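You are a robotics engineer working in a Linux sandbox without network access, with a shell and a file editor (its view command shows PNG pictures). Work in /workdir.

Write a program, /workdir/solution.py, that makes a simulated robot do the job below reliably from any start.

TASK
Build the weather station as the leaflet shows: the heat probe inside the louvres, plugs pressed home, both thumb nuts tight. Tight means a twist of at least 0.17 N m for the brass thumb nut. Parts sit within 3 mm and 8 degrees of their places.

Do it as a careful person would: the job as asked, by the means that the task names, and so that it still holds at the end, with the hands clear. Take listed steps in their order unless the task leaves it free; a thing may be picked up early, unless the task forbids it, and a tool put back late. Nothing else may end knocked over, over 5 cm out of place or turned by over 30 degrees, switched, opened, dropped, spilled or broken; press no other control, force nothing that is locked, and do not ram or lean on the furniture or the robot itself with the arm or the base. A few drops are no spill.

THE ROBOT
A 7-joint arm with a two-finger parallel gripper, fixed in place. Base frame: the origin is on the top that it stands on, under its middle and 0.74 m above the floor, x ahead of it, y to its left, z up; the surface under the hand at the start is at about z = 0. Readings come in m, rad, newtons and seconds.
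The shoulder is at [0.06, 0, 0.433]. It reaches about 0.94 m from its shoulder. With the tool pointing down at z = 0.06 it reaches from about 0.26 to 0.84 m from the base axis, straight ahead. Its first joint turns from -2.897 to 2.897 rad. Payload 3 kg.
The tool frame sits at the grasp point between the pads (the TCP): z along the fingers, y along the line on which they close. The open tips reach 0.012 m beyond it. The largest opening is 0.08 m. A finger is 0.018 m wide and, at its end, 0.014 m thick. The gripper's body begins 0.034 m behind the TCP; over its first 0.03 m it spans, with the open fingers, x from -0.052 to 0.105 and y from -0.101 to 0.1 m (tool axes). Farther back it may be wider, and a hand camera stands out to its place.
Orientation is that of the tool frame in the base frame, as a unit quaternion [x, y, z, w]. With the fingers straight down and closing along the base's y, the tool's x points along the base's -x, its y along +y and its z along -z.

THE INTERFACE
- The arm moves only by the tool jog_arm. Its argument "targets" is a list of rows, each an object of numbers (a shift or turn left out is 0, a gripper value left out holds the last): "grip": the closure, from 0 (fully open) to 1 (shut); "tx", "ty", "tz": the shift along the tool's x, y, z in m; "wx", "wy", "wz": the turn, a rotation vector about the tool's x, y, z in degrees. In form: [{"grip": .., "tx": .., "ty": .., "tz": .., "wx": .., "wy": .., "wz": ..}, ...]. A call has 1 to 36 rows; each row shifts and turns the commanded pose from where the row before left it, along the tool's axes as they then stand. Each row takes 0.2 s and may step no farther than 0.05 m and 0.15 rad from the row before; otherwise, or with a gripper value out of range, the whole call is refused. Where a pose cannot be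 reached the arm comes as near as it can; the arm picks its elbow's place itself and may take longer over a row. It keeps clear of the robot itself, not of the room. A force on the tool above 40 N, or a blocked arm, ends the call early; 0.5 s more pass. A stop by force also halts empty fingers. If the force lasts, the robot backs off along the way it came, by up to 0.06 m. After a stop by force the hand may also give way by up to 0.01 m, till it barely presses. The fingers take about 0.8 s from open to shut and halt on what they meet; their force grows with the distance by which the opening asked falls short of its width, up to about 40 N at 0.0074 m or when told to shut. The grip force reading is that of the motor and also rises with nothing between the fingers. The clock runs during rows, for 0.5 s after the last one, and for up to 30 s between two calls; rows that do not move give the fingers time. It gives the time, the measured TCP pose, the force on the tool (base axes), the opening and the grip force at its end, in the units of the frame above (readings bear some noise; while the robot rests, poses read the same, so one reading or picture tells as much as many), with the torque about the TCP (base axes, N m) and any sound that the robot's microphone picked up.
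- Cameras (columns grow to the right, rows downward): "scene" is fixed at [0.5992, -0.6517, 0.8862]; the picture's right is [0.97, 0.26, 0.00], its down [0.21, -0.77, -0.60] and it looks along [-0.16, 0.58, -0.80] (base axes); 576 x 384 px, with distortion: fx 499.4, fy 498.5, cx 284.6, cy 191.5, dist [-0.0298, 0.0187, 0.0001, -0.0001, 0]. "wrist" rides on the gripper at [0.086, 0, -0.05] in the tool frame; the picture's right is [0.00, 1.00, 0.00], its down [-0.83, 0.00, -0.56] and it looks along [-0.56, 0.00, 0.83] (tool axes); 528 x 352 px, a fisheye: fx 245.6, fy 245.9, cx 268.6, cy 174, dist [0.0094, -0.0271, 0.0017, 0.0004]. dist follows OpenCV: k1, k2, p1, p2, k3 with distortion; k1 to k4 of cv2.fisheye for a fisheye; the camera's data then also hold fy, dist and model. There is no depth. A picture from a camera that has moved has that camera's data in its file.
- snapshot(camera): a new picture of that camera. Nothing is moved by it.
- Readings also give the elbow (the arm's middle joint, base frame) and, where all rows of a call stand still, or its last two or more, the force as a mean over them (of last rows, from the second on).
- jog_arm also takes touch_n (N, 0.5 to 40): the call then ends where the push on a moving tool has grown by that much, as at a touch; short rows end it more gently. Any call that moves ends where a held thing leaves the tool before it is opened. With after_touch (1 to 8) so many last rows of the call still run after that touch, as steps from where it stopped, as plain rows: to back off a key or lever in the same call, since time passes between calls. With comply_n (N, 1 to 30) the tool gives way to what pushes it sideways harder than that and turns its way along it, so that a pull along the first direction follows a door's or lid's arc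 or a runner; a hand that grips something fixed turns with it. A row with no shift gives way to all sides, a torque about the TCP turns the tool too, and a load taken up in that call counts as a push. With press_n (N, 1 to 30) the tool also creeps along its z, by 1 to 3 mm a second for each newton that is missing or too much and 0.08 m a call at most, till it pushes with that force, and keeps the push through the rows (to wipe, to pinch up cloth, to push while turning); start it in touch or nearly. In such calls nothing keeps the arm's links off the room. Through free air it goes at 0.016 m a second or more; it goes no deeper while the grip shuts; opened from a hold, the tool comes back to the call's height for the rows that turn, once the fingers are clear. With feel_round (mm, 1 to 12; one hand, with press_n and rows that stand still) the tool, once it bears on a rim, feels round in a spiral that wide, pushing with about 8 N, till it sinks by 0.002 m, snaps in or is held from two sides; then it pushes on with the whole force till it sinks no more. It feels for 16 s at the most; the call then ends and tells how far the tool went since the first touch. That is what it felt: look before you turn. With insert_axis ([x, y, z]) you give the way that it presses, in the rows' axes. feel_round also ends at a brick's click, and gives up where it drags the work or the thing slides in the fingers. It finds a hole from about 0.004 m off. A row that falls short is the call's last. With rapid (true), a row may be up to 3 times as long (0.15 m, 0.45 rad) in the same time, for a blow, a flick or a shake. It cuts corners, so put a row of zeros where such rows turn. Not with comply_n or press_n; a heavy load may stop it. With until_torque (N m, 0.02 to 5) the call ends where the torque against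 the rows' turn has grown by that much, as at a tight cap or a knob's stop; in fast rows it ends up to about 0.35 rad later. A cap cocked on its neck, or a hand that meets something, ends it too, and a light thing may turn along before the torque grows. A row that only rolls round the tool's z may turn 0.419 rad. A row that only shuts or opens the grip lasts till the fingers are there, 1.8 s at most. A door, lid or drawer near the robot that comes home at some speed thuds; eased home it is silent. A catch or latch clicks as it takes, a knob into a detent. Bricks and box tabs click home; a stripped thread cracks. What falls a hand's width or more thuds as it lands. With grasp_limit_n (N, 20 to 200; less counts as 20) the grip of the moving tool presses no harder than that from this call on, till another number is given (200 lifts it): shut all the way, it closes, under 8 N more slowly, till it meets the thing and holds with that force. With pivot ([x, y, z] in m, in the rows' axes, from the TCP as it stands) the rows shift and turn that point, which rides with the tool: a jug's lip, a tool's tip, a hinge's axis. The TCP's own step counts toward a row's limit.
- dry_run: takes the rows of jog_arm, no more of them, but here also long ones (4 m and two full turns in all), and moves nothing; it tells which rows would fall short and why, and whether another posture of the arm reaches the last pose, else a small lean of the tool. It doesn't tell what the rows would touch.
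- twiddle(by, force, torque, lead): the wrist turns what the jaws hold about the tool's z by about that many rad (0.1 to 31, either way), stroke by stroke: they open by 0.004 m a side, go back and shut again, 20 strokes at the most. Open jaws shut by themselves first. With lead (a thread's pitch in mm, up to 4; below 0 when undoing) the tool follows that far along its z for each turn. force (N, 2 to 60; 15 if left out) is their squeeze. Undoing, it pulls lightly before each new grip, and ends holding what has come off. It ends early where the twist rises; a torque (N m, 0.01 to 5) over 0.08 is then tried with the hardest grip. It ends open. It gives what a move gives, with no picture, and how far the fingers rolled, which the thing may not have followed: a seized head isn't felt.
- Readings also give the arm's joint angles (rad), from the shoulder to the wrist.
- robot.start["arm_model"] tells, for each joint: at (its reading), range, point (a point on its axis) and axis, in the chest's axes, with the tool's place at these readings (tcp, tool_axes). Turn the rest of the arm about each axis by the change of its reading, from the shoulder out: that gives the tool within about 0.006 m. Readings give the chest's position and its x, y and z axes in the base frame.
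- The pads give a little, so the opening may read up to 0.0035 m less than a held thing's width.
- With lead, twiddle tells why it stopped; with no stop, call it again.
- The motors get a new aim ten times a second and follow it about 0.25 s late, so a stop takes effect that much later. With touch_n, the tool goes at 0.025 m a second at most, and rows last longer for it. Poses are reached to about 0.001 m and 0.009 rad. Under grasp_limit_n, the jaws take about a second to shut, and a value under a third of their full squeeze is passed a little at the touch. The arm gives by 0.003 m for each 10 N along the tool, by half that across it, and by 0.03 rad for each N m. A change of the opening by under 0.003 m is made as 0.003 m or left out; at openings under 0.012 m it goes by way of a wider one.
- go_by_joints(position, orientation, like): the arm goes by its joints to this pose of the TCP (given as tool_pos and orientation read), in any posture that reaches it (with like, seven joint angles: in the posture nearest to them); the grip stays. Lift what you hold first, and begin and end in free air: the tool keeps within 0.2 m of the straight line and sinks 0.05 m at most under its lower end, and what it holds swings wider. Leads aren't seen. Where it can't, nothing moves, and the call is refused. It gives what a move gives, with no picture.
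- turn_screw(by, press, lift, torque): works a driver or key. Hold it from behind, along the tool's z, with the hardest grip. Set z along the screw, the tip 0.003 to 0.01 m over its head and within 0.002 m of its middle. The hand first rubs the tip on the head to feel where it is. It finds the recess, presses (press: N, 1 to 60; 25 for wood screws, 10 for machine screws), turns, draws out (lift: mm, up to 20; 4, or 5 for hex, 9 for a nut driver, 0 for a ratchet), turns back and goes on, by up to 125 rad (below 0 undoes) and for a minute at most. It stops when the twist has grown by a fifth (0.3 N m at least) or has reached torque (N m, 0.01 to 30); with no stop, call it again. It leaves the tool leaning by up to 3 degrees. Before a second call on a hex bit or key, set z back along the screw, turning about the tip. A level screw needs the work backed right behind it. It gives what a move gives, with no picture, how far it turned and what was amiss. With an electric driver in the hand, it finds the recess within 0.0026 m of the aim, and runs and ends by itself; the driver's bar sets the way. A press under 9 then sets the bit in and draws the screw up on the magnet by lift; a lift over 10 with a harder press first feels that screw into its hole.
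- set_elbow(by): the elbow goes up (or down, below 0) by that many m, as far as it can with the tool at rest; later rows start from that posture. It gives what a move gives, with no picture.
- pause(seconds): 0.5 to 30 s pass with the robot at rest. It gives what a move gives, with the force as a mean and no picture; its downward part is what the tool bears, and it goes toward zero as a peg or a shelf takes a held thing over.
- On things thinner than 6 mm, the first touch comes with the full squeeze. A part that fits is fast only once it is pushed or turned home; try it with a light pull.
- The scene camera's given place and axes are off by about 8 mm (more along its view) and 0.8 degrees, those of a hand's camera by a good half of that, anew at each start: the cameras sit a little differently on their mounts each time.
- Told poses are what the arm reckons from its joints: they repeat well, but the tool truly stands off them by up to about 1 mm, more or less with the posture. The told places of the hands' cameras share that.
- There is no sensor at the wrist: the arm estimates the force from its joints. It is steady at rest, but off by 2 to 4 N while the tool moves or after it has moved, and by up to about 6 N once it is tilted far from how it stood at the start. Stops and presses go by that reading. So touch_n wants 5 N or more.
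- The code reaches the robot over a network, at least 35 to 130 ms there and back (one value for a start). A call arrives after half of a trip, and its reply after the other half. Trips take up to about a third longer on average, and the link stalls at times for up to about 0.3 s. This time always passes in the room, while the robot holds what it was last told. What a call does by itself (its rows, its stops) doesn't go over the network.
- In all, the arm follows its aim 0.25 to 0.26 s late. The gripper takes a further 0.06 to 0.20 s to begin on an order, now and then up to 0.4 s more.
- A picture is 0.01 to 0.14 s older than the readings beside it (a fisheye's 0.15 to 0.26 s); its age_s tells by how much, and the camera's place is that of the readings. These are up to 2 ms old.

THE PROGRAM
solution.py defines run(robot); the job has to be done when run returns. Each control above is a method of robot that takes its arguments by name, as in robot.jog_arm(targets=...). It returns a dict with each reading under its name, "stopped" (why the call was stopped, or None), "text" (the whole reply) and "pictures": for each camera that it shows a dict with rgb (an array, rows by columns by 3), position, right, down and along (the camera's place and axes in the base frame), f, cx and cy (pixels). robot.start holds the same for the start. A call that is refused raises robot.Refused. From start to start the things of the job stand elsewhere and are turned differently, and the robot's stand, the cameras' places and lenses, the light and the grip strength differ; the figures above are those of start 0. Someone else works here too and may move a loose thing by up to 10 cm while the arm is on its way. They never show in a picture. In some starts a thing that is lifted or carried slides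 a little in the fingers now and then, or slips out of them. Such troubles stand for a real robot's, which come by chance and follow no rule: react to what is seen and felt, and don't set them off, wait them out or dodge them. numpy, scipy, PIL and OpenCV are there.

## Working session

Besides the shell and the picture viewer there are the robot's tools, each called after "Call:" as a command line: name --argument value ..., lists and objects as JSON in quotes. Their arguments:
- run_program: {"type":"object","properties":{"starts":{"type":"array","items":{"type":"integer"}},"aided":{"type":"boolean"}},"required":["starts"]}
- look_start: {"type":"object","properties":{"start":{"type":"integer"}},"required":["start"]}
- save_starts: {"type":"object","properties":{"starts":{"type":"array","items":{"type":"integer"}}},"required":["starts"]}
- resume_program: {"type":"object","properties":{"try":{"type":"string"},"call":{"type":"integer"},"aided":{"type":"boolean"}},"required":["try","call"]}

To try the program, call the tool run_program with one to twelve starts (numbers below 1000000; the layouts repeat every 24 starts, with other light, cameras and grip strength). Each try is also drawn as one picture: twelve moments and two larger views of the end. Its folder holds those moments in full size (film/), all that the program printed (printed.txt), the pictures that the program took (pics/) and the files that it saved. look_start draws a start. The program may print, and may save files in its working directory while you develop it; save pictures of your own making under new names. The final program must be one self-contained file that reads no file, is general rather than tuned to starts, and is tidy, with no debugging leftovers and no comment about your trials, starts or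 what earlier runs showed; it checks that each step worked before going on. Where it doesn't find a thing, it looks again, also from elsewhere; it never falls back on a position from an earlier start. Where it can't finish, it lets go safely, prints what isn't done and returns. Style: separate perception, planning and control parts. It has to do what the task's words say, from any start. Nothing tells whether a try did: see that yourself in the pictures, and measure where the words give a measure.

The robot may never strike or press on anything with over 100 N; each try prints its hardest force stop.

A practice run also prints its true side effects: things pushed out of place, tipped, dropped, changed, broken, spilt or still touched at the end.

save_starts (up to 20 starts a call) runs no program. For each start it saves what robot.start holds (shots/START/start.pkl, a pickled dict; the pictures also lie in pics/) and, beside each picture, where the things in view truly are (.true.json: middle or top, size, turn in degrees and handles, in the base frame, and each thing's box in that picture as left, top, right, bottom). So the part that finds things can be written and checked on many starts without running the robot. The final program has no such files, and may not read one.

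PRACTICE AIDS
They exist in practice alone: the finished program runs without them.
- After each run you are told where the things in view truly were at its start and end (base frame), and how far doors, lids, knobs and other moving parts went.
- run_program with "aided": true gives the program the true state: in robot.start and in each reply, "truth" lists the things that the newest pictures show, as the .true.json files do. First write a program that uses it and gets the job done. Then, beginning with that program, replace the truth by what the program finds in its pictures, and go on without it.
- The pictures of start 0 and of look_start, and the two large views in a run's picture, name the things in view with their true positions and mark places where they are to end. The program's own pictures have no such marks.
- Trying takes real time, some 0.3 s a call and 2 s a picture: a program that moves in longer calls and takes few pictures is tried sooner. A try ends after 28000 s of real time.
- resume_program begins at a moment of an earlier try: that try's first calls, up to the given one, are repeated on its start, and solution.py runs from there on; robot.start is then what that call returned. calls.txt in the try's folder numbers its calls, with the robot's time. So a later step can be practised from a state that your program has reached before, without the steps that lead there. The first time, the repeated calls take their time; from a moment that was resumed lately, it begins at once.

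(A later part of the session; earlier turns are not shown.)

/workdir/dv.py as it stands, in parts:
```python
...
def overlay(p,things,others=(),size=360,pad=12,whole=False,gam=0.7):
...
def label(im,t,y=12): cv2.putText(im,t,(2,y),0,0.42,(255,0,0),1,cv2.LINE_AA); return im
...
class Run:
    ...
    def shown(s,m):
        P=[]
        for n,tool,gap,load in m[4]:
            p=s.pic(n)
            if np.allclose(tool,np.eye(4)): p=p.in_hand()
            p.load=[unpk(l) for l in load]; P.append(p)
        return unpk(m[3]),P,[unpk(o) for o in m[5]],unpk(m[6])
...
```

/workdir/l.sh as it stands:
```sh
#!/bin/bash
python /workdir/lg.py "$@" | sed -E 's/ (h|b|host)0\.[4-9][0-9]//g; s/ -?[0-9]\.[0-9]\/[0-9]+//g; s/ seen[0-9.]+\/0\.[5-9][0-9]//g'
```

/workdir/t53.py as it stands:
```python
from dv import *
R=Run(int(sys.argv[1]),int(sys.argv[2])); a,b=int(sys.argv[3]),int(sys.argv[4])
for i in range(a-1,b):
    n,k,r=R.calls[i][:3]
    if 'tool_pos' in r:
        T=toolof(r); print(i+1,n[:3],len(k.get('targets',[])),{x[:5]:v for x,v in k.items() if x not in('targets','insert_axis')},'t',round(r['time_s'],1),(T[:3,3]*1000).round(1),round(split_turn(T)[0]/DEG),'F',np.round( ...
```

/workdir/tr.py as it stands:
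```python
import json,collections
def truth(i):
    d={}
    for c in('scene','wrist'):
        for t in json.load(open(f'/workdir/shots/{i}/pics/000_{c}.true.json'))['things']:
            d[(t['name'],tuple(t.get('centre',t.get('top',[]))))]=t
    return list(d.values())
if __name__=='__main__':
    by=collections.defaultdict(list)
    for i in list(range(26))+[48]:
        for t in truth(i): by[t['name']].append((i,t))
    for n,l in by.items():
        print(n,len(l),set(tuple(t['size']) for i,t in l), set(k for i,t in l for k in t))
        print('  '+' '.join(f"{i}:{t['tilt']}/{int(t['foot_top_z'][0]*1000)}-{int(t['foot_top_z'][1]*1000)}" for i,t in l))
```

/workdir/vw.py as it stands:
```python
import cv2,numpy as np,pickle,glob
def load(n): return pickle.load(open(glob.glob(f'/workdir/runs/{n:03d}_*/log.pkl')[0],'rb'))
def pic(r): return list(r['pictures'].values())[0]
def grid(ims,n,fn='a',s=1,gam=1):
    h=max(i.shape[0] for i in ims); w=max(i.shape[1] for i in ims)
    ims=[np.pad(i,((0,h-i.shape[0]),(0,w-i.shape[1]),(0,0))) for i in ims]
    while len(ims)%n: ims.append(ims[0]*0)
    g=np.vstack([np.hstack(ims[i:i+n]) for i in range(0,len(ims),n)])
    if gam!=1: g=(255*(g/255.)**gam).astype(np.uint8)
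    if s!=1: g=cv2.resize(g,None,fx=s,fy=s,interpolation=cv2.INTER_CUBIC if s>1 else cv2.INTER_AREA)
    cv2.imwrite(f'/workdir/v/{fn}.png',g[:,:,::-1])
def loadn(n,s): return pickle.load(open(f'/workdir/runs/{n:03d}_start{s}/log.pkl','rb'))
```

```bash
cd /workdir && cat dv.py
```

```text
import os; os.environ['OPENBLAS_NUM_THREADS']='1'
import glob,time,pickle,sys
for f in sorted(glob.glob('/workdir/src/s[0-9]*.py')): exec(compile(open(f).read(),f,'exec'))
from vw import load,loadn,pic,grid
import tr
np.set_printoptions(suppress=True,linewidth=170,precision=3)
NAMES={'purple cell pack':CELL,'screen louvre':LOUVRE,'screen roof':ROOF,'cup wheel':CUP_WHEEL,'wind vane':VANE,'heat probe':PROBE,'smoke sniffer':SNIFFER,'logger board':LOGGER,'radio module':RADIO,'brass thumb nut':NUT,'cross arm':CROSS_ARM,'stub aerial':AERIAL,'solar panel':SOLAR}
def toolof(r):
    T=shift(r['tool_pos']); T[:3,:3]=Rotation.from_quat(r['orientation']).as_matrix(); return T
def tframe(T):
    hp=[t for t in T if t['name']=='heat probe'][0]
    return shift(hp['centre'][0],hp['centre'][1],0)@turn(Z*hp['yaw']*DEG)
def alltruth(L):
    d={}
    for r in L:
        for t in r.get('truth',[]): d[(t['name'],tuple(t.get('centre',[])))]=t
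    return list(d.values())
def tthing(t):
    k=NAMES[t['name']]; P=turn(Z*t['yaw']*DEG); return Thing(k,placed(P,t['centre']-apply(P,k.shape.centre)))
def overlay(p,things,others=(),size=360,pad=12,whole=False,gam=0.7):
    if whole: s=size; M=np.array([[s,0,(s-1)/2],[0,s,(s-1)/2]],float); sz=tuple(np.int32(p.camera.size*s))
    else:
        al=np.clip(np.vstack([p.pixels(apply(t.pose,t.shape.corners)) for t in things[:1]]),0,p.camera.size)
        c=(al.min(0)+al.max(0))/2; s=-size/((al.max(0)-al.min(0)).max()+2*pad); M=np.array([[s,0,size/2-s*c[0]],[0,s,size/2-s*c[1]]]); sz=(size,size)
    im=cv2.warpAffine(p.rgb,M,sz,flags=cv2.INTER_CUBIC); im=(255*(im/255.)**gam).astype(np.uint8)
    for i,t in enumerate(things):
        uv=p.pixels(apply(t.pose,Sight(t,p,[o for o in list(things)+list(others) if o is not t]).marks[0]))
        for q in uv*s+M[:,2]: cv2.circle(im,(int(q[0]*8),int(q[1]*8)),5,(0,255,255) if i==0 or whole else (255,0,255),-1,cv2.LINE_AA,3)
    return im
def label(im,t,y=12): cv2.putText(im,t,(2,y),0,0.42,(255,0,0),1,cv2.LINE_AA); return im
def survey10(s):
    L=loadn(10,s); cam=Camera(pic(L[0]),toolof(L[0]['last'])); c=pickle.load(open('/workdir/cal10.pkl','rb'))[s]
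    cam.mount,cam.gains=c[:2]; P=[Picture(cam,pic(r),0.08) for r in L]; T=alltruth(L); F=tframe(T)
    mat=Thing(MAT,F@shift(-0.15,0.115,0))
    for p in P: p.mat=mat
    return P,mat,Thing(BASE,c[3][0][1]),T
def ortho(P,T,ra,rb,z,s=2,st=20,a=X,b=Y,n=Z,power=6):
    u,v=np.meshgrid(np.arange(*ra,1/s),np.arange(*rb,1/s)); W=apply(T,(u[...,None]*a+v[...,None]*b+z*n)*MM); acc=0; ws=1e-9
    for p in P:
        q=p.pixels(W); w=(sample(p.usable,q)*(0.25/norm(W-p.pose[:3,3]))**power)[...,None]; acc=acc+w*sample(p.rgb,q,cv2.INTER_CUBIC); ws=ws+w
    im=(255*(acc/ws/255.)**0.7).astype(np.uint8); g=im.copy()
    for x in range(ra[0],ra[1],st): cv2.line(g,(int((x-ra[0])*s),0),(int((x-ra[0])*s),3000),(255,0,0))
    for x in range(rb[0],rb[1],st): cv2.line(g,(0,int((x-rb[0])*s)),(3000,int((x-rb[0])*s)),(255,0,0))
    im=cv2.addWeighted(im,.8,g,.2,0)
    for x in range(ra[0],ra[1],st): cv2.putText(im,str(x),(int((x-ra[0])*s),12),0,0.36,(255,255,0))
    for x in range(rb[0],rb[1],st): cv2.putText(im,str(x),(0,int((x-rb[0])*s)),0,0.36,(255,255,0))
    return im

def against(t,T):
    c=[u for u in T if NAMES.get(u['name']) is t.kind]
    if not c: return 'no truth'
    u=min(c,key=lambda u:norm(t.centre-u['centre'])); z=apply(t.pose,t.shape.corners)[:,2]
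    return f"d={((t.centre-u['centre'])*1000).round(1)} yaw {wrap(heading_of(t.pose)/DEG-u['yaw'],360/t.kind.symmetry):.1f} tilt {tilt_of(t.pose)/DEG:.1f}/{u['tilt']} foot {(z.min()-u['foot_top_z'][0])*1000:.1f}"
ORDER=[ROOF]+[LOUVRE]*5+[CELL,LOGGER,SOLAR,PROBE,VANE,NUT,NUT,CROSS_ARM,CUP_WHEEL,AERIAL,SNIFFER,RADIO]

OPT={}
exec(compile(open('/workdir/devtail.py').read(),'devtail.py','exec'))
class Run:
    def __init__(s,n,st):
        s.dir=glob.glob(f'/workdir/runs/{n:03d}_*start{st}')[0]; R=pickle.load(open(s.dir+'/rec.pkl','rb')); s.start,s.calls,s.marks=R['start'],R['calls'],R['marks']
        s.cam=Camera(s.start['pictures']['wrist'],toolof(s.start)); s.states=[m for m in s.marks if m[0]=='state']; s.shows=[m for m in s.marks if m[0]=='show']; s.mat=None
        s.shots=[i+1 for i,c in enumerate(s.calls) if c[0]=='snapshot']
        if s.states: S=s.states[0][2]; s.cam.mount,s.cam.gains,s.cam.told_mount,s.mat=S['mount'],S['gains'],S['told'],unpk(S['mat'])
    def rgb(s,n): return cv2.imread(sorted([f for f in glob.glob(s.dir+'/pics/*.png') if '/000_' not in f],key=lambda f:int(f.split('/')[-1].split('_')[0]))[-len(s.shots):][s.shots.index(n)])[:,:,::-1].copy()
    def reading(s,n): return next((c[2] for c in s.calls[:n][::-1] if 'tool_pos' in c[2]),s.start)
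    def pic(s,n): return Picture(s.cam,dict(s.calls[n-1][2]['pictures']['wrist'],rgb=s.rgb(n),n=n),s.reading(n)['finger_gap'],s.mat)
    def truth(s,n): return s.calls[n-1][2].get('truth',[])
    def state(s,n): return [m for m in s.states if m[1]<=n][-1][2]
    def shown(s,m):
        P=[]
        for n,tool,gap,load in m[4]:
            p=s.pic(n)
            if np.allclose(tool,np.eye(4)): p=p.in_hand()
            p.load=[unpk(l) for l in load]; P.append(p)
        return unpk(m[3]),P,[unpk(o) for o in m[5]],unpk(m[6])
    def sheet(s,a,b,cols=3,sc=0.7): grid([label(s.rgb(n),str(n)) for n in s.shots if a<=n<=b],cols,s=sc,gam=0.8)
def bench_of(R,n):
    st=R.state(n); b=Bench(unpk(st['mat'])); b.loose=[unpk(t) for t in st['loose']]; b.built={SEATS[i]:t for i,t in st['built'].items()}; b.base=unpk(st['base']); return b
```

```bash
cd /workdir; cat > sv.py <<'E'
"""sv.py RUN START a b [size cols]: overlays of 'show' marks"""
from dv import *
R=Run(int(sys.argv[1]),int(sys.argv[2])); a,b=int(sys.argv[3]),int(sys.argv[4]); size=int(sys.argv[5]) if len(sys.argv)>5 else 300; ims=[]
for m in R.shows:
    if a<=m[1]<=b and (len(sys.argv)<8 or m[2] in sys.argv[7:]):
        t,P,O,H=R.shown(m)
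        for p,e in zip(P,m[4]):
            if t: ims.append(label(overlay(p,[t],O,size,pad=25),f'{m[1]} {m[2]} p{e[0]}'))
print(len(ims)); grid(ims[:24],int(sys.argv[6]) if len(sys.argv)>6 else 4,s=1,gam=1)
E
python sv.py 20 143 29 63 300 5; grep -n "SNIFFER" src/s2_models.py; sed -n '/^SNIFFER/,/^[A-Z]* = /p' src/s2_models.py; sed -n '/^SEATS/,/^$/p' src/s2_models.py
```

```text
21
213:SNIFFER = Kind("smoke sniffer", Shape([plug_pin("steel", 4, 10), turned("orange", (10, 19), (19, 19)),
295:SEATS = ([Seat(SNIFFER, BASE, (0, -43, 8), 10), Seat(PROBE, BASE, (0, 0, 9), 10), Seat(LOGGER, BASE, (80, -20, 10), 8),
SNIFFER = Kind("smoke sniffer", Shape([plug_pin("steel", 4, 10), turned("orange", (10, 19), (19, 19)),
                                       turned("steel", (19, 17), (23, 17), (26.3, 14))]),
               24, (Pinch((0, 0, 17), 19), Pinch((0, 0, 21.5), 19, cost=0.4)))
PROBE = Kind("heat probe", Shape([plug_pin("steel", 4, 10), turned("red", (10, 14), (43.5, 14), (45.5, 12.6)),
SEATS = ([Seat(SNIFFER, BASE, (0, -43, 8), 10), Seat(PROBE, BASE, (0, 0, 9), 10), Seat(LOGGER, BASE, (80, -20, 10), 8),
          Seat(CELL, BASE, (122, -24, 8), 7, False), Seat(RADIO, LOGGER, (0, 0, 17.1), 6.5)]
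         + [Seat(LOUVRE, BASE, (0, 0, z), ROD_TIP - z, False) for z in range(20, 95, 15)]
         + [Seat(ROOF, BASE, (0, 0, 95), ROD_TIP - 95, False)]
         + [Seat(NUT, BASE, (x, 0, 110), ROD_TIP - 110, False) for x in (-ROD_X, ROD_X)]
         + [Seat(SOLAR, BASE, (122, 36, 9), 13), Seat(AERIAL, BASE, (76, 40, 9), 11), Seat(CROSS_ARM, ROOF, (0, 0, 16), 13),
            Seat(VANE, CROSS_ARM, (46, 0, 46.5), 12, False, 180), Seat(CUP_WHEEL, CROSS_ARM, (-46, 0, 46.5), 12, False)])
```

View /workdir/v/a.png

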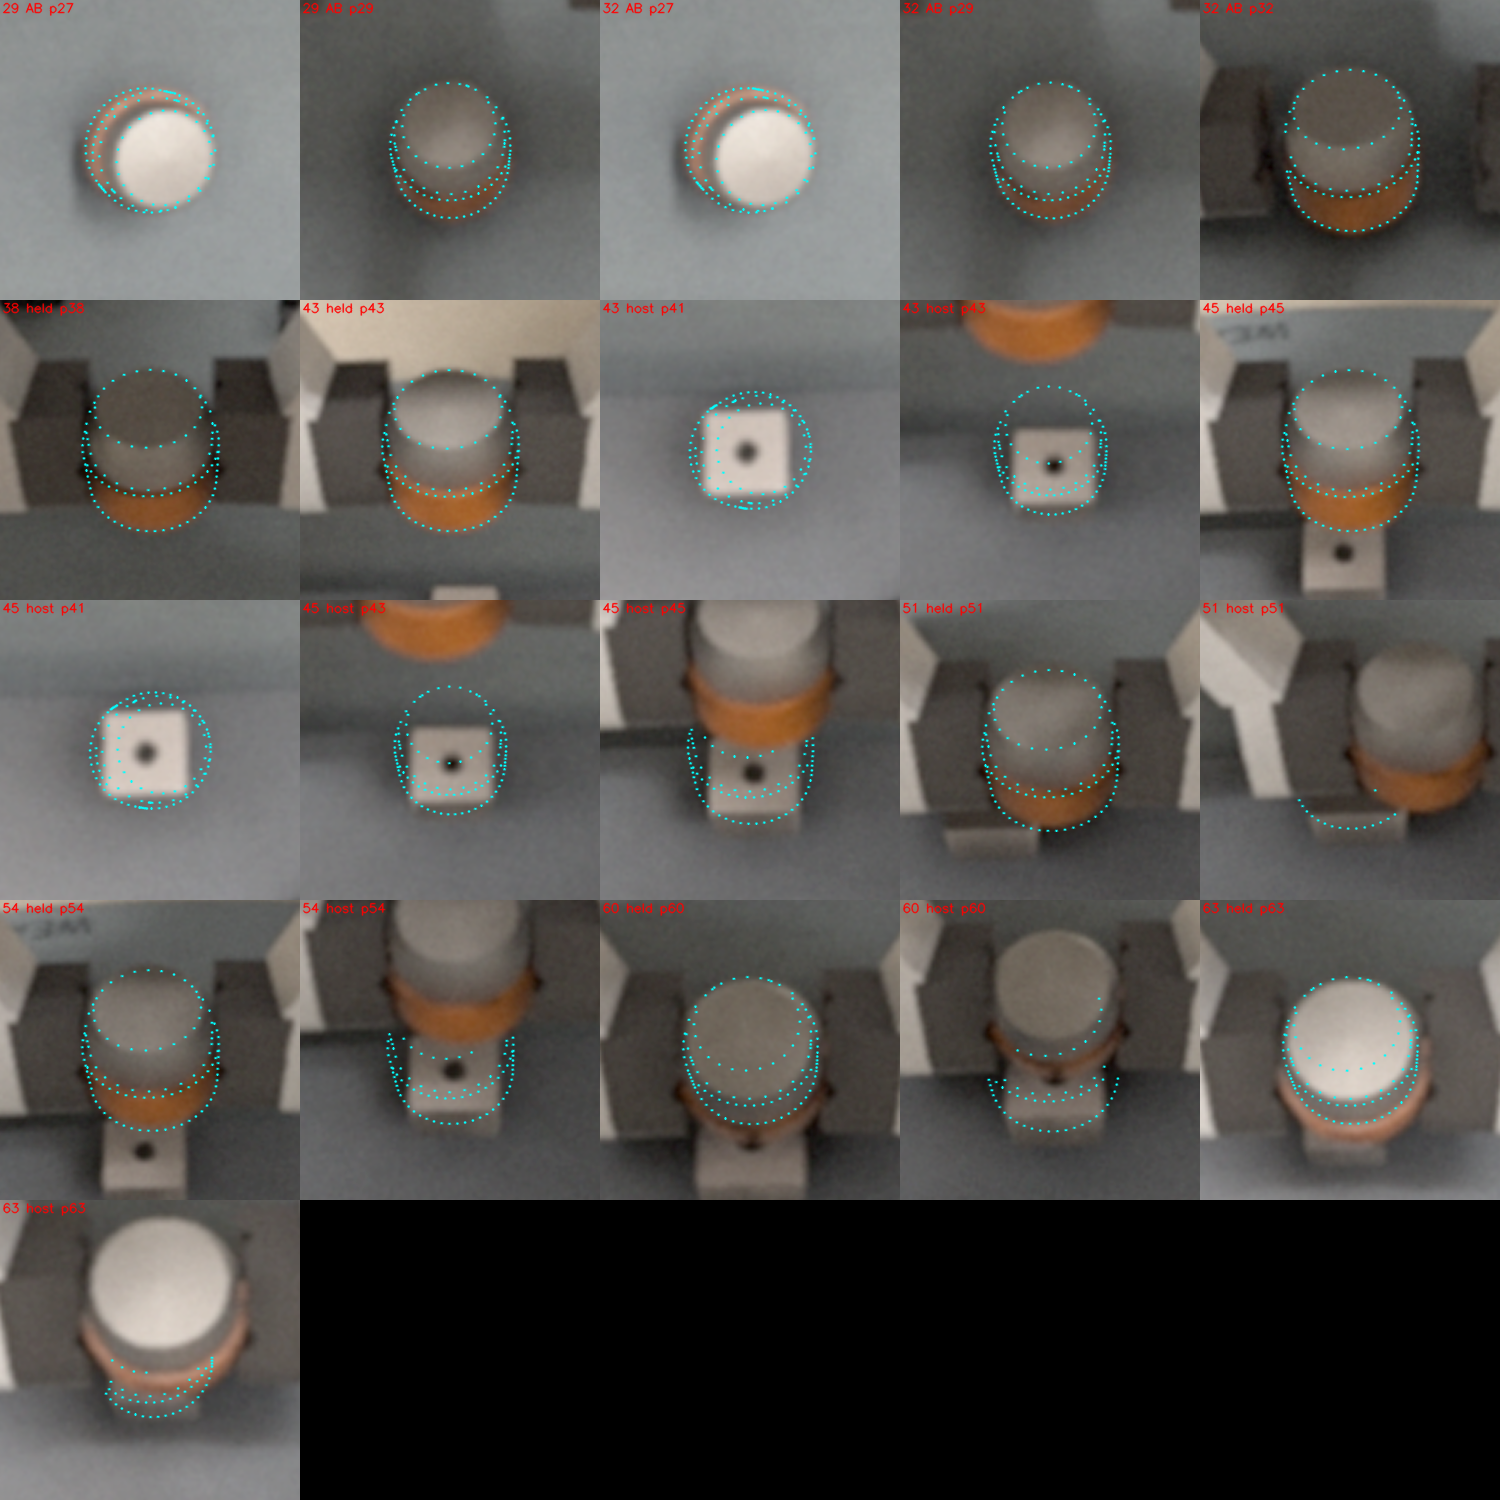

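```bash
cd /workdir && python t53.py 20 143 46 60 | cut -c1-250; python - <<'E'
from dv import *
R=Run(20,143)
for n in (49,50,58,59): print(n,R.calls[n-1][2]['text'][:420].replace('\n',' | '))
E
for st in 0 1 2 4; do echo step $st; for d in runs/01[789]_start* runs/020_start*; do r=$(echo $d | sed 's/runs\/0*\([0-9]*\)_start\(.*\)/\1 \2/'); echo -n "$r: "; ./l.sh $r $st $st 900 | tr '\n' ' ' | grep -o "take([^)]*)\|P([^ ]*\|FEEL\|~snap" | head -9 | tr '\n' ' ' | sed 's/take(c[0-9.]* w[0-9]* l[-0-9]* /(/g'; echo; done | grep "P("; done
```

```text
46 jog 2 {} t 116.3 [481.  237.3  53.7] -90 F [-1. -1.  1.] gap 17.8  
47 jog 2 {} t 117.2 [481.1 236.6  49.8] -90 F [-2.  1.  0.] gap 17.8  
48 jog 2 {} t 118.2 [481.1 236.9  47.2] -90 F [-1. -0.  0.] gap 17.8  
49 jog 10 {'touch': 7.0} t 120.1 [480.5 236.2  45.1] -90 F [-1. -0.  0.] gap 17.8  row 7: the force on the tool changed by as much a 
50 jog 8 {'press': 12, 'feel_': 4} t 133.2 [473.4 238.4  40.4] -89 F [-1. -1. -0.] gap 17.8  row 8: the force on the tool passed its limit at  
52 jog 4 {} t 135.3 [473.9 238.7  49.3] -89 F [-2. -0. -1.] gap 17.8  
53 jog 5 {} t 136.9 [480.7 236.3  56.8] -90 F [-3. -1. -0.] gap 17.8  
55 jog 2 {} t 138.5 [480.9 237.5  53.3] -90 F [-0. -1.  0.] gap 17.8  
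56 jog 2 {} t 139.5 [481.  237.   49.9] -90 F [-2.  0.  0.] gap 17.8  
57 jog 2 {} t 140.5 [481.  236.9  47.6] -90 F [-1. -1. -0.] gap 17.8  
58 jog 11 {'touch': 7.0} t 142.8 [480.6 236.5  43. ] -90 F [-2. -2.  1.] gap 18.0  row 9: the force on the tool changed by as much a 
59 jog 8 {'press': 15, 'feel_': 4} t 150.5 [482.9 231.3  35.9] -90 F [-2. -1.  3.] gap 18.0  row 8: it sank and bears again, or is held from t 
49 time_s: 120.1 | tool_pos: [0.4805, 0.2362, 0.0451] | orientation: [0.696, 0.698, 0.12, -0.117] | ft_force: [-0.8, -0.3, 0.2] | moment: [0.06, -0.17, -0.16] | finger_gap: 0.0178 | gripper_force: 36.2 | joint angles: [0.48, 0.707, 0.086, 2.222, 1.429, 0.232, 0.703] | elbow: [0.294, 0.13, 0.62] | joints allow a turn about the tool's z of: [1.396, -6.283] | chest position: [-0.0001, -0.0002, 0.433] | chest axes: [[1.0, 0.0, 0.0], [0.0, 1.0, 0
50 time_s: 133.2 | tool_pos: [0.4734, 0.2384, 0.0404] | orientation: [0.693, 0.701, 0.12, -0.118] | ft_force: [-0.7, -0.7, -0.1] | mean force: [-1.99, -0.73, 7.74] | moment: [0.05, -0.32, -0.07] | finger_gap: 0.0178 | gripper_force: 35.9 | joint angles: [0.468, 0.719, 0.11, 2.224, 1.459, 0.218, 0.665] | elbow: [0.2969, 0.13, 0.6169] | joints allow a turn about the tool's z of: [1.396, -6.283] | the tool went since the first touch: [-0.007, 0
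58 time_s: 142.8 | tool_pos: [0.4806, 0.2365, 0.043] | orientation: [0.693, 0.699, 0.132, -0.116] | ft_force: [-2.4, -2.3, 1.4] | moment: [0.08, -0.21, -0.03] | finger_gap: 0.018 | gripper_force: 35.7 | joint angles: [0.445, 0.717, 0.119, 2.211, 1.497, 0.216, 0.614] | elbow: [0.2991, 0.125, 0.617] | joints allow a turn about the tool's z of: [1.396, -6.283] | chest position: [-0.0001, -0.0002, 0.433] | chest axes: [[1.0, 0.0, 0.0], [0.0, 1.0
59 time_s: 150.5 | tool_pos: [0.4829, 0.2313, 0.0359] | orientation: [0.693, 0.698, 0.134, -0.118] | ft_force: [-2.5, -0.8, 2.9] | mean force: [-2.82, -1.04, 7.2] | moment: [-0.02, -0.18, -0.22] | finger_gap: 0.018 | gripper_force: 35.6 | joint angles: [0.426, 0.738, 0.124, 2.197, 1.513, 0.216, 0.583] | elbow: [0.305, 0.1219, 0.612] | joints allow a turn about the tool's z of: [1.396, -6.283] | the tool went since the first touch: [0.0017, -
step 0
17 0: (p-10) P(0.0,-0.7,1.6) ~snap 
17 22: (p0) P(0.7,0.8,1.7) ~snap 
17 3: (p-10) P(0.1,-0.6,9.8)(0.6,-0.2,9.8)(-1.2,0.1,5.7) ~snap 
17 4: (p0) P(0.4,-0.5,1.1) ~snap 
17 5: (p20) P(-0.3,-0.7,1.7) ~snap 
18 1: (p-10) P(1.2,-0.3,7.3) FEEL P(1.5,-1.0,1.9) P(1.3,-1.0,1.9)(1.5,-0.9,1.8) ~snap 
18 17: (p10) P(-0.2,-0.2,9.1) FEEL P(2.8,0.1,1.1) P(3.0,0.5,1.2)(2.9,0.7,1.3) ~snap 
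18 19: (p-10) P(-0.2,-0.3,4.6)(-0.2,-0.1,1.3) ~snap 
18 2: (p-10) P(-0.1,0.0,9.1) FEEL P(1.5,-1.2,1.1) P(1.6,-1.2,1.1)(1.8,-1.2,1.0) ~snap 
18 23: (p20) P(-0.6,-0.4,10.8) FEEL P(-5.5,-1.8,-0.8) P(-5.9,-2.0,1.6)(-6.0,-2.1,1.6) (p-10) (p100) 
18 4: (p0) P(0.4,-0.1,10.2) FEEL P(2.2,-1.0,1.5) P(1.6,-0.1,2.0)(1.7,-0.0,1.9) ~snap 
19 100: (p0) P(0.2,-0.5,8.4) FEEL P(-0.7,-1.1,2.4)(-0.6,-1.1,2.4) ~snap 
19 101: (p20) P(0.0,0.0,10.7) FEEL ~snap P(1.2,-1.9,1.7) 
19 104: (p10) P(1.0,0.2,7.3) FEEL P(1.9,0.7,1.8)(1.9,0.6,1.9) ~snap 
19 105: (p-10) P(0.0,-0.6,9.3) FEEL P(2.4,0.8,1.6)(2.5,0.9,1.7) ~snap 
19 113: (p10) P(0.7,-0.1,9.6) FEEL ~snap P(-1.4,1.9,0.6) 
19 115: (p-10) P(-0.1,0.1,9.3) FEEL ~snap P(1.0,-1.9,-0.5) 
19 120: (p-10) P(1.0,-1.0,7.9) FEEL P(1.4,-1.5,3.0)(1.5,-1.4,3.0) ~snap 
19 121: (p-10) P(-0.5,0.3,8.5) FEEL P(0.6,-0.3,1.4)(0.6,-0.5,1.6) ~snap 
20 124: (p0) P(0.9,-0.2,4.5)(1.1,0.2,1.1) ~snap 
20 125: (p40) (p20) P(-0.2,-0.2,8.8) FEEL P(-0.5,1.8,0.8)(-0.7,1.9,1.0) ~snap 
20 127: (p10) P(0.2,0.1,8.3) FEEL P(2.7,-1.8,2.5)(2.7,-1.9,2.6) ~snap 
20 137: (p10) P(0.8,0.0,9.3) FEEL P(-1.3,2.0,1.2)(-1.4,2.1,1.2) ~snap 
20 143: (p20) P(-0.7,0.2,10.7) FEEL P(-0.7,8.1,6.0) P(-0.7,0.2,8.5) FEEL P(-17.9,-7.5,-5.4)t15 P(1.1,-1.6,5.4)(1.0,-1.9,-2.3) (p-10) 
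20 145: (p-10) P(1.4,-0.5,7.0) FEEL P(2.0,-0.3,2.1)(2.1,-0.4,2.1) ~snap 
step 1
17 0: (p40) P(-0.2,-0.5,0.8) ~snap 
17 22: (p40) P(0.4,0.7,0.6) ~snap 
17 3: (p40) P(-0.6,0.2,7.3)(0.7,0.1,8.6)(-1.0,-0.5,-0.1) ~snap 
17 4: (p40) P(0.4,-0.5,1.3) ~snap 
17 5: (p40) P(-0.5,0.1,1.0) ~snap 
18 1: (p40) P(0.2,0.5,9.6) FEEL P(2.0,-0.7,0.8) P(2.1,-0.7,0.8)(2.2,-0.7,0.8) ~snap 
18 17: (p40) P(-0.1,-0.3,5.0)(0.3,-0.1,2.2) ~snap 
18 19: (p40) P(0.8,-0.9,9.6) FEEL ~snap P(-2.2,1.5,-0.5) 
18 2: (p40) P(-0.8,-1.3,6.2) FEEL P(-0.8,-1.8,-0.0) P(-0.8,-2.0,-0.1)(-0.8,-2.2,-0.2) ~snap 
18 23: (p40) P(0.1,-0.4,10.4) FEEL P(-2.5,0.1,1.4) P(-2.3,-0.3,1.2)(-2.4,-0.4,1.2) ~snap 
18 4: (p40) P(-0.2,-0.7,7.7) FEEL P(-0.0,-1.1,1.4) P(-0.0,-1.0,1.4)(0.1,-1.1,1.4) ~snap 
19 100: (p40) P(-0.4,0.4,7.6) FEEL ~snap P(-0.7,0.6,-0.1) 
19 101: (p40) P(0.3,-0.0,9.6) FEEL P(-2.2,0.8,0.9)(-2.0,0.7,0.8) ~snap 
19 104: (p40) P(-0.8,0.0,4.9)(-0.6,0.1,1.0) ~snap 
19 105: (p40) P(0.6,-1.2,10.6) FEEL P(-1.7,-2.0,1.7)(-1.7,-2.2,1.7) ~snap 
19 113: (p40) P(-0.2,0.4,4.9)(-0.1,0.3,0.6) ~snap 
19 115: (p40) P(0.8,-0.2,9.0) FEEL P(-1.9,-1.3,0.2)(-1.9,-1.1,0.2) ~snap 
19 120: (p40) P(0.5,0.7,9.4) FEEL P(-0.9,0.7,0.3)(-0.9,0.7,0.4) ~snap 
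19 121: (p40) P(0.9,0.1,9.9) FEEL ~snap P(-0.9,-2.2,0.0) 
20 124: (p40) P(-1.0,-0.2,7.5) FEEL P(-1.0,-0.4,1.6)(-0.8,-0.4,1.5) ~snap 
20 125: (p40) P(0.8,0.1,5.4)(0.7,-0.0,1.3) ~snap 
20 127: (p40) P(-0.6,-0.9,5.0)(-0.6,-0.8,1.1) ~snap 
20 137: (p40) P(0.8,0.3,9.9) FEEL P(-2.1,-0.7,0.9)(-2.0,-0.5,0.9) ~snap 
20 145: (p40) P(0.8,-0.3,7.5) FEEL P(1.9,-0.3,0.1)(2.0,-0.3,-0.2) ~snap 
step 2
17 0: (p30) (p10) (p10) P(0.3,-0.3,6.5)(-0.5,0.2,8.5)(1.2,0.1,6.0)(1.1,-0.7,5.7) P(-0.0,-1.1,7.8)(2.2,-1.0,8.8)(0.9,0.8,5.7)(3.1,0.7,8.4) P(0.2,2.6,9.0)(0.5,-2.0,8.7)(1.7,1.9,9.2)(-0.3,1.6,8.9) P(-1.5,-1.8,8.7)(1.7,-2.0,9.6)(-2.2,-0.5,9.4)(4.0,-0.7,9.6) P(-0.3,0.7,7.4)(-0.0,0.2,7.4)(0.7,-0.8,8.9)(-1 
17 22: (p50) (p20) P(-0.3,0.2,2.0) ~snap 
17 3: (p50) (p10) P(-0.2,-0.8,6.4)(0.4,0.8,8.2)(-1.2,-0.1,8.6)(1.7,-0.8,9.0) P(-0.1,-1.4,8.1)(-0.7,-0.6,6.7)(-1.0,-0.7,7.3)(-1.3,-1.1,7.6) P(-0.7,-2.7,8.5)(-0.4,1.9,8.0)(-1.6,-0.0,8.5)(-2.1,-2.1,8.8) P(-2.0,1.9,8.6)(-3.1,-0.5,8.9)(1.3,-1.8,8.8)(1.9,0.6,8.6) P(0.7,0.1,1.3) ~snap 
17 4: (p10) P(-0.0,0.6,6.8)(-0.0,-1.3,8.5)(0.9,0.8,7.5)(0.2,1.8,7.1) P(-0.1,0.6,7.0)(-0.1,0.8,2.0) ~snap 
17 5: (p20) P(-0.2,-0.5,5.9)(0.1,0.3,7.2)(0.6,-1.1,7.2)(-0.7,-0.6,1.0) ~snap 
18 1: (p20) P(0.4,0.7,7.0) FEEL P(1.0,-2.2,0.9) P(1.0,-1.9,1.1)(0.6,-1.8,0.5) ~snap 
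18 17: (p20) (p10) P(-0.5,-0.6,3.0)(-0.2,-0.3,1.5) ~snap 
18 19: (p10) P(0.6,-0.5,3.8)(0.8,-0.1,1.8) ~snap 
18 2: (p10) P(-0.2,0.2,3.1)(0.2,0.1,0.9) ~snap 
18 23: (p20) P(0.2,0.4,8.1) FEEL P(-0.5,-1.9,1.2) P(-0.4,-1.9,1.4)(-0.5,-2.1,1.5) ~snap 
18 4: (p10) P(-0.2,0.4,4.1) FEEL P(-0.1,0.5,1.1) P(0.1,0.5,1.1)(0.2,0.7,1.1) ~snap 
19 100: (p10) P(-0.1,-0.4,7.2) FEEL P(-0.2,-1.2,2.0)(-0.1,-1.1,2.0) ~snap 
19 101: (p20) P(-0.5,-0.4,7.9) FEEL P(1.9,0.2,1.0)(2.2,0.1,1.0) ~snap 
19 104: (p20) P(0.0,-0.6,7.2) FEEL P(-0.9,-1.1,1.4)(-0.9,-1.2,1.4) ~snap 
19 105: (p20) P(0.7,1.2,6.7) FEEL P(0.5,2.1,1.7)(0.6,2.2,1.8) ~snap 
19 113: (p10) P(-0.2,0.1,3.5)(-0.1,0.2,1.8) ~snap 
19 115: (p10) P(-0.4,0.2,2.5)(-0.1,0.3,1.6) ~snap 
19 120: (p40) (p10) P(0.1,0.8,6.8) FEEL P(-0.0,0.6,1.8)(-0.1,0.7,1.8) ~snap 
19 121: (p20) P(-0.3,0.6,8.6) FEEL P(-2.0,-0.7,1.7)(-2.3,-0.7,1.8) ~snap 
20 124: (p10) P(-0.3,-0.8,4.4) FEEL P(-0.1,-1.4,2.0)(-0.3,-1.5,2.0) ~snap 
20 125: (p20) P(-0.1,0.4,7.7) FEEL P(1.8,-0.1,1.4) ~snap 
20 127: (p10) P(0.4,0.7,3.2)(0.2,0.7,1.3) ~snap 
20 137: (p0) P(-0.6,0.0,3.5)(-0.5,0.1,1.3) ~snap 
20 145: (p20) P(0.2,0.2,8.3) FEEL P(1.4,-2.6,2.0)(1.3,-2.7,2.0) ~snap 
step 4
17 22: (p10) (p20) P(0.3,0.4,5.7)(-0.5,-1.0,5.5)(-1.4,1.0,6.9)(1.0,-1.7,5.7) P(1.4,-0.8,6.8)(-0.1,-2.4,6.7)(-1.6,-1.1,6.6)(1.7,0.3,6.5) P(0.5,1.8,7.6)(-1.0,0.1,7.4)(2.2,-2.0,6.6)(0.8,-0.6,6.7) P(0.8,-2.9,6.9)(2.8,-0.5,6.9)(-1.2,-3.0,7.0)(2.0,1.0,6.8) P(-0.1,0.2,8.9)(0.5,-1.5,9.3)(-1.4,-0.5,9.3)(1.0,-0.1,9.2) P(0.2,1.1,8.6)(-1.1,1.1,8.6)(0.2,2.6,8.0)(0.5,1.9,8.9) P(-0.5,2.5,8.2)(-0.7,1.6,9.5)(-2.4,2.6,8.7)(-0.7,3.7,8.8) 
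17 3: (p10) P(0.9,-0.1,4.9)(0.8,0.3,5.2)(0.5,0.3,5.1)(0.6,0.0,4.5) P(-0.8,-0.5,5.3)(-0.6,1.2,5.3)(1.4,-1.6,5.4)(1.4,1.4,5.3) P(0.9,-1.4,6.2)(1.8,0.2,5.2)(0.8,2.2,5.2)(3.9,1.1,5.2) P(1.7,0.1,6.1)(2.2,-0.8,5.9)(2.4,2.0,5.0)(2.5,0.6,6.0) P(0.9,-0.2,4.9)(1.1,0.1,5.1)(0.8,-0.5,6.3)(0.8,1.0,6.7) P(-0.2,0.2,6.3)(1.4,0.2,7.0)(-0.8,-1.7,6.3)(1.6,-2.1,6.5) P(2.3,-0.9,7.0)(2.6,1.2,6.1)(-0.4,1.6,6.2)(1.7,1.8,5.3) P(0.7,3.0,5.7)(-1.5,0.8,6.6)(4.5,-0.6,6.5)(3.4,0.2,6.7) 
17 4: (p20) (p20) (p0) P(0.7,-0.6,5.4)(0.5, 
17 5: (p10) P(0.8,-0.2,7.3)(0.8,0.2,5.3)(0.8,0.6,5.6)(-1.3,0.2,6.2) P(-0.4,1.6,5.5)(1.7,2.7,5.6)(0.9,1.8,5.7)(1.6,1.4,5.6) P(0.6,3.5,5.7)(-0.5,2.7,5.7)(2.1,0.4,6.6)(2.4,1.6,5.8) P(-1.2,1.7,5.2)(-0.6,-1.5,5.4)(2.0,-1.5,5.2)(3.4,-0.5,6.4) P(-0.3,-0.5,6.6)(1.0,0.6,4.9)(1.0,0.9,5.7)(0.8,1.1,5.9) P(2.1,-0.4,4.7)(2.1,-0.8,5.6)(1.9,1.0,5.1)(3.0,1.0,6.0) P(0.6,-0.5,5.8)(5.1,-0.5,5.8)(3.8,-0.8,5.8)(1.3,-2.0,5.3) P(2.6,-1.9,5.5)(2.5,2.5,5.7)(-1.0,1.6,5.7)(1.0,2.9,5.9) 
18 1: (p10) P(-0.1,0.1,6.1) FEEL ~snap P(-0.1,0.1,0.3) 
18 19: (p0) P(0.5,0.3,7.2) FEEL P(0.5,-0.3,5.2) P(0.4,0.3,5.8) FEEL ~snap P(0.2,-0.0,-0.1) 
18 2: (p0) P(0.3,0.2,5.3) FEEL ~snap P(0.1,0.3,0.2) 
18 23: (p0) P(0.6,-0.4,5.7) FEEL ~snap P(0.6,-0.0,0.0) 
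18 4: (p10) P(-0.2,-0.3,6.3) FEEL ~snap P(-0.4,-0.4,0.2) 
19 100: (p10) P(-1.4,-0.2,6.2) FEEL ~snap P(-1.4,1.3,-0.5) 
19 101: (p0) P(-0.0,0.1,6.1) FEEL P(-0.3,1.1,6.4) P(-0.5,0.3,5.9) FEEL ~snap P(-0.3,0.3,-0.2) 
19 104: (p-30) (p0) P(-0.3,0.1,6.8) FEEL ~snap P(0.7,-1.6,0.2) 
19 105: (p50) (p10) P(-0.8,-0.5,5.8) FEEL ~snap P(-0.7,-0.1,0.1) 
19 113: (p40) (p10) P(-1.4,-0.6,4.8) FEEL ~snap P(-1.4,-0.3,-0.1) 
19 115: (p0) P(-0.2,-0.4,6.3) FEEL ~snap P(-0.2,0.1,0.3) 
19 120: (p10) (p0) P(-0.4,-0.1,6.9) FEEL ~snap P(1.0,-1.2,0.3) 
19 121: (p10) P(0.2,0.4,6.1) FEEL ~snap P(0.5,0.1,0.3) 
20 124: (p0) P(-0.1,0.3,5.7) FEEL ~snap P(2.0,1.3,-1.4) 
20 125: (p10) P(-0.2,-0.2,6.5) FEEL ~snap P(-0.1,0.3,0.7) 
20 127: (p10) P(-0.6,-0.8,6.6) FEEL ~snap P(-0.8,-1.1,0.5) 
20 137: (p40) (p10) P(-0.7,-0.8,6.0) FEEL ~snap P(-1.1,-0.2,0.5) 
20 145: (p0) P(0.7,0.2,4.9) FEEL ~snap P(2.9,-0.0,-1.7) 
```

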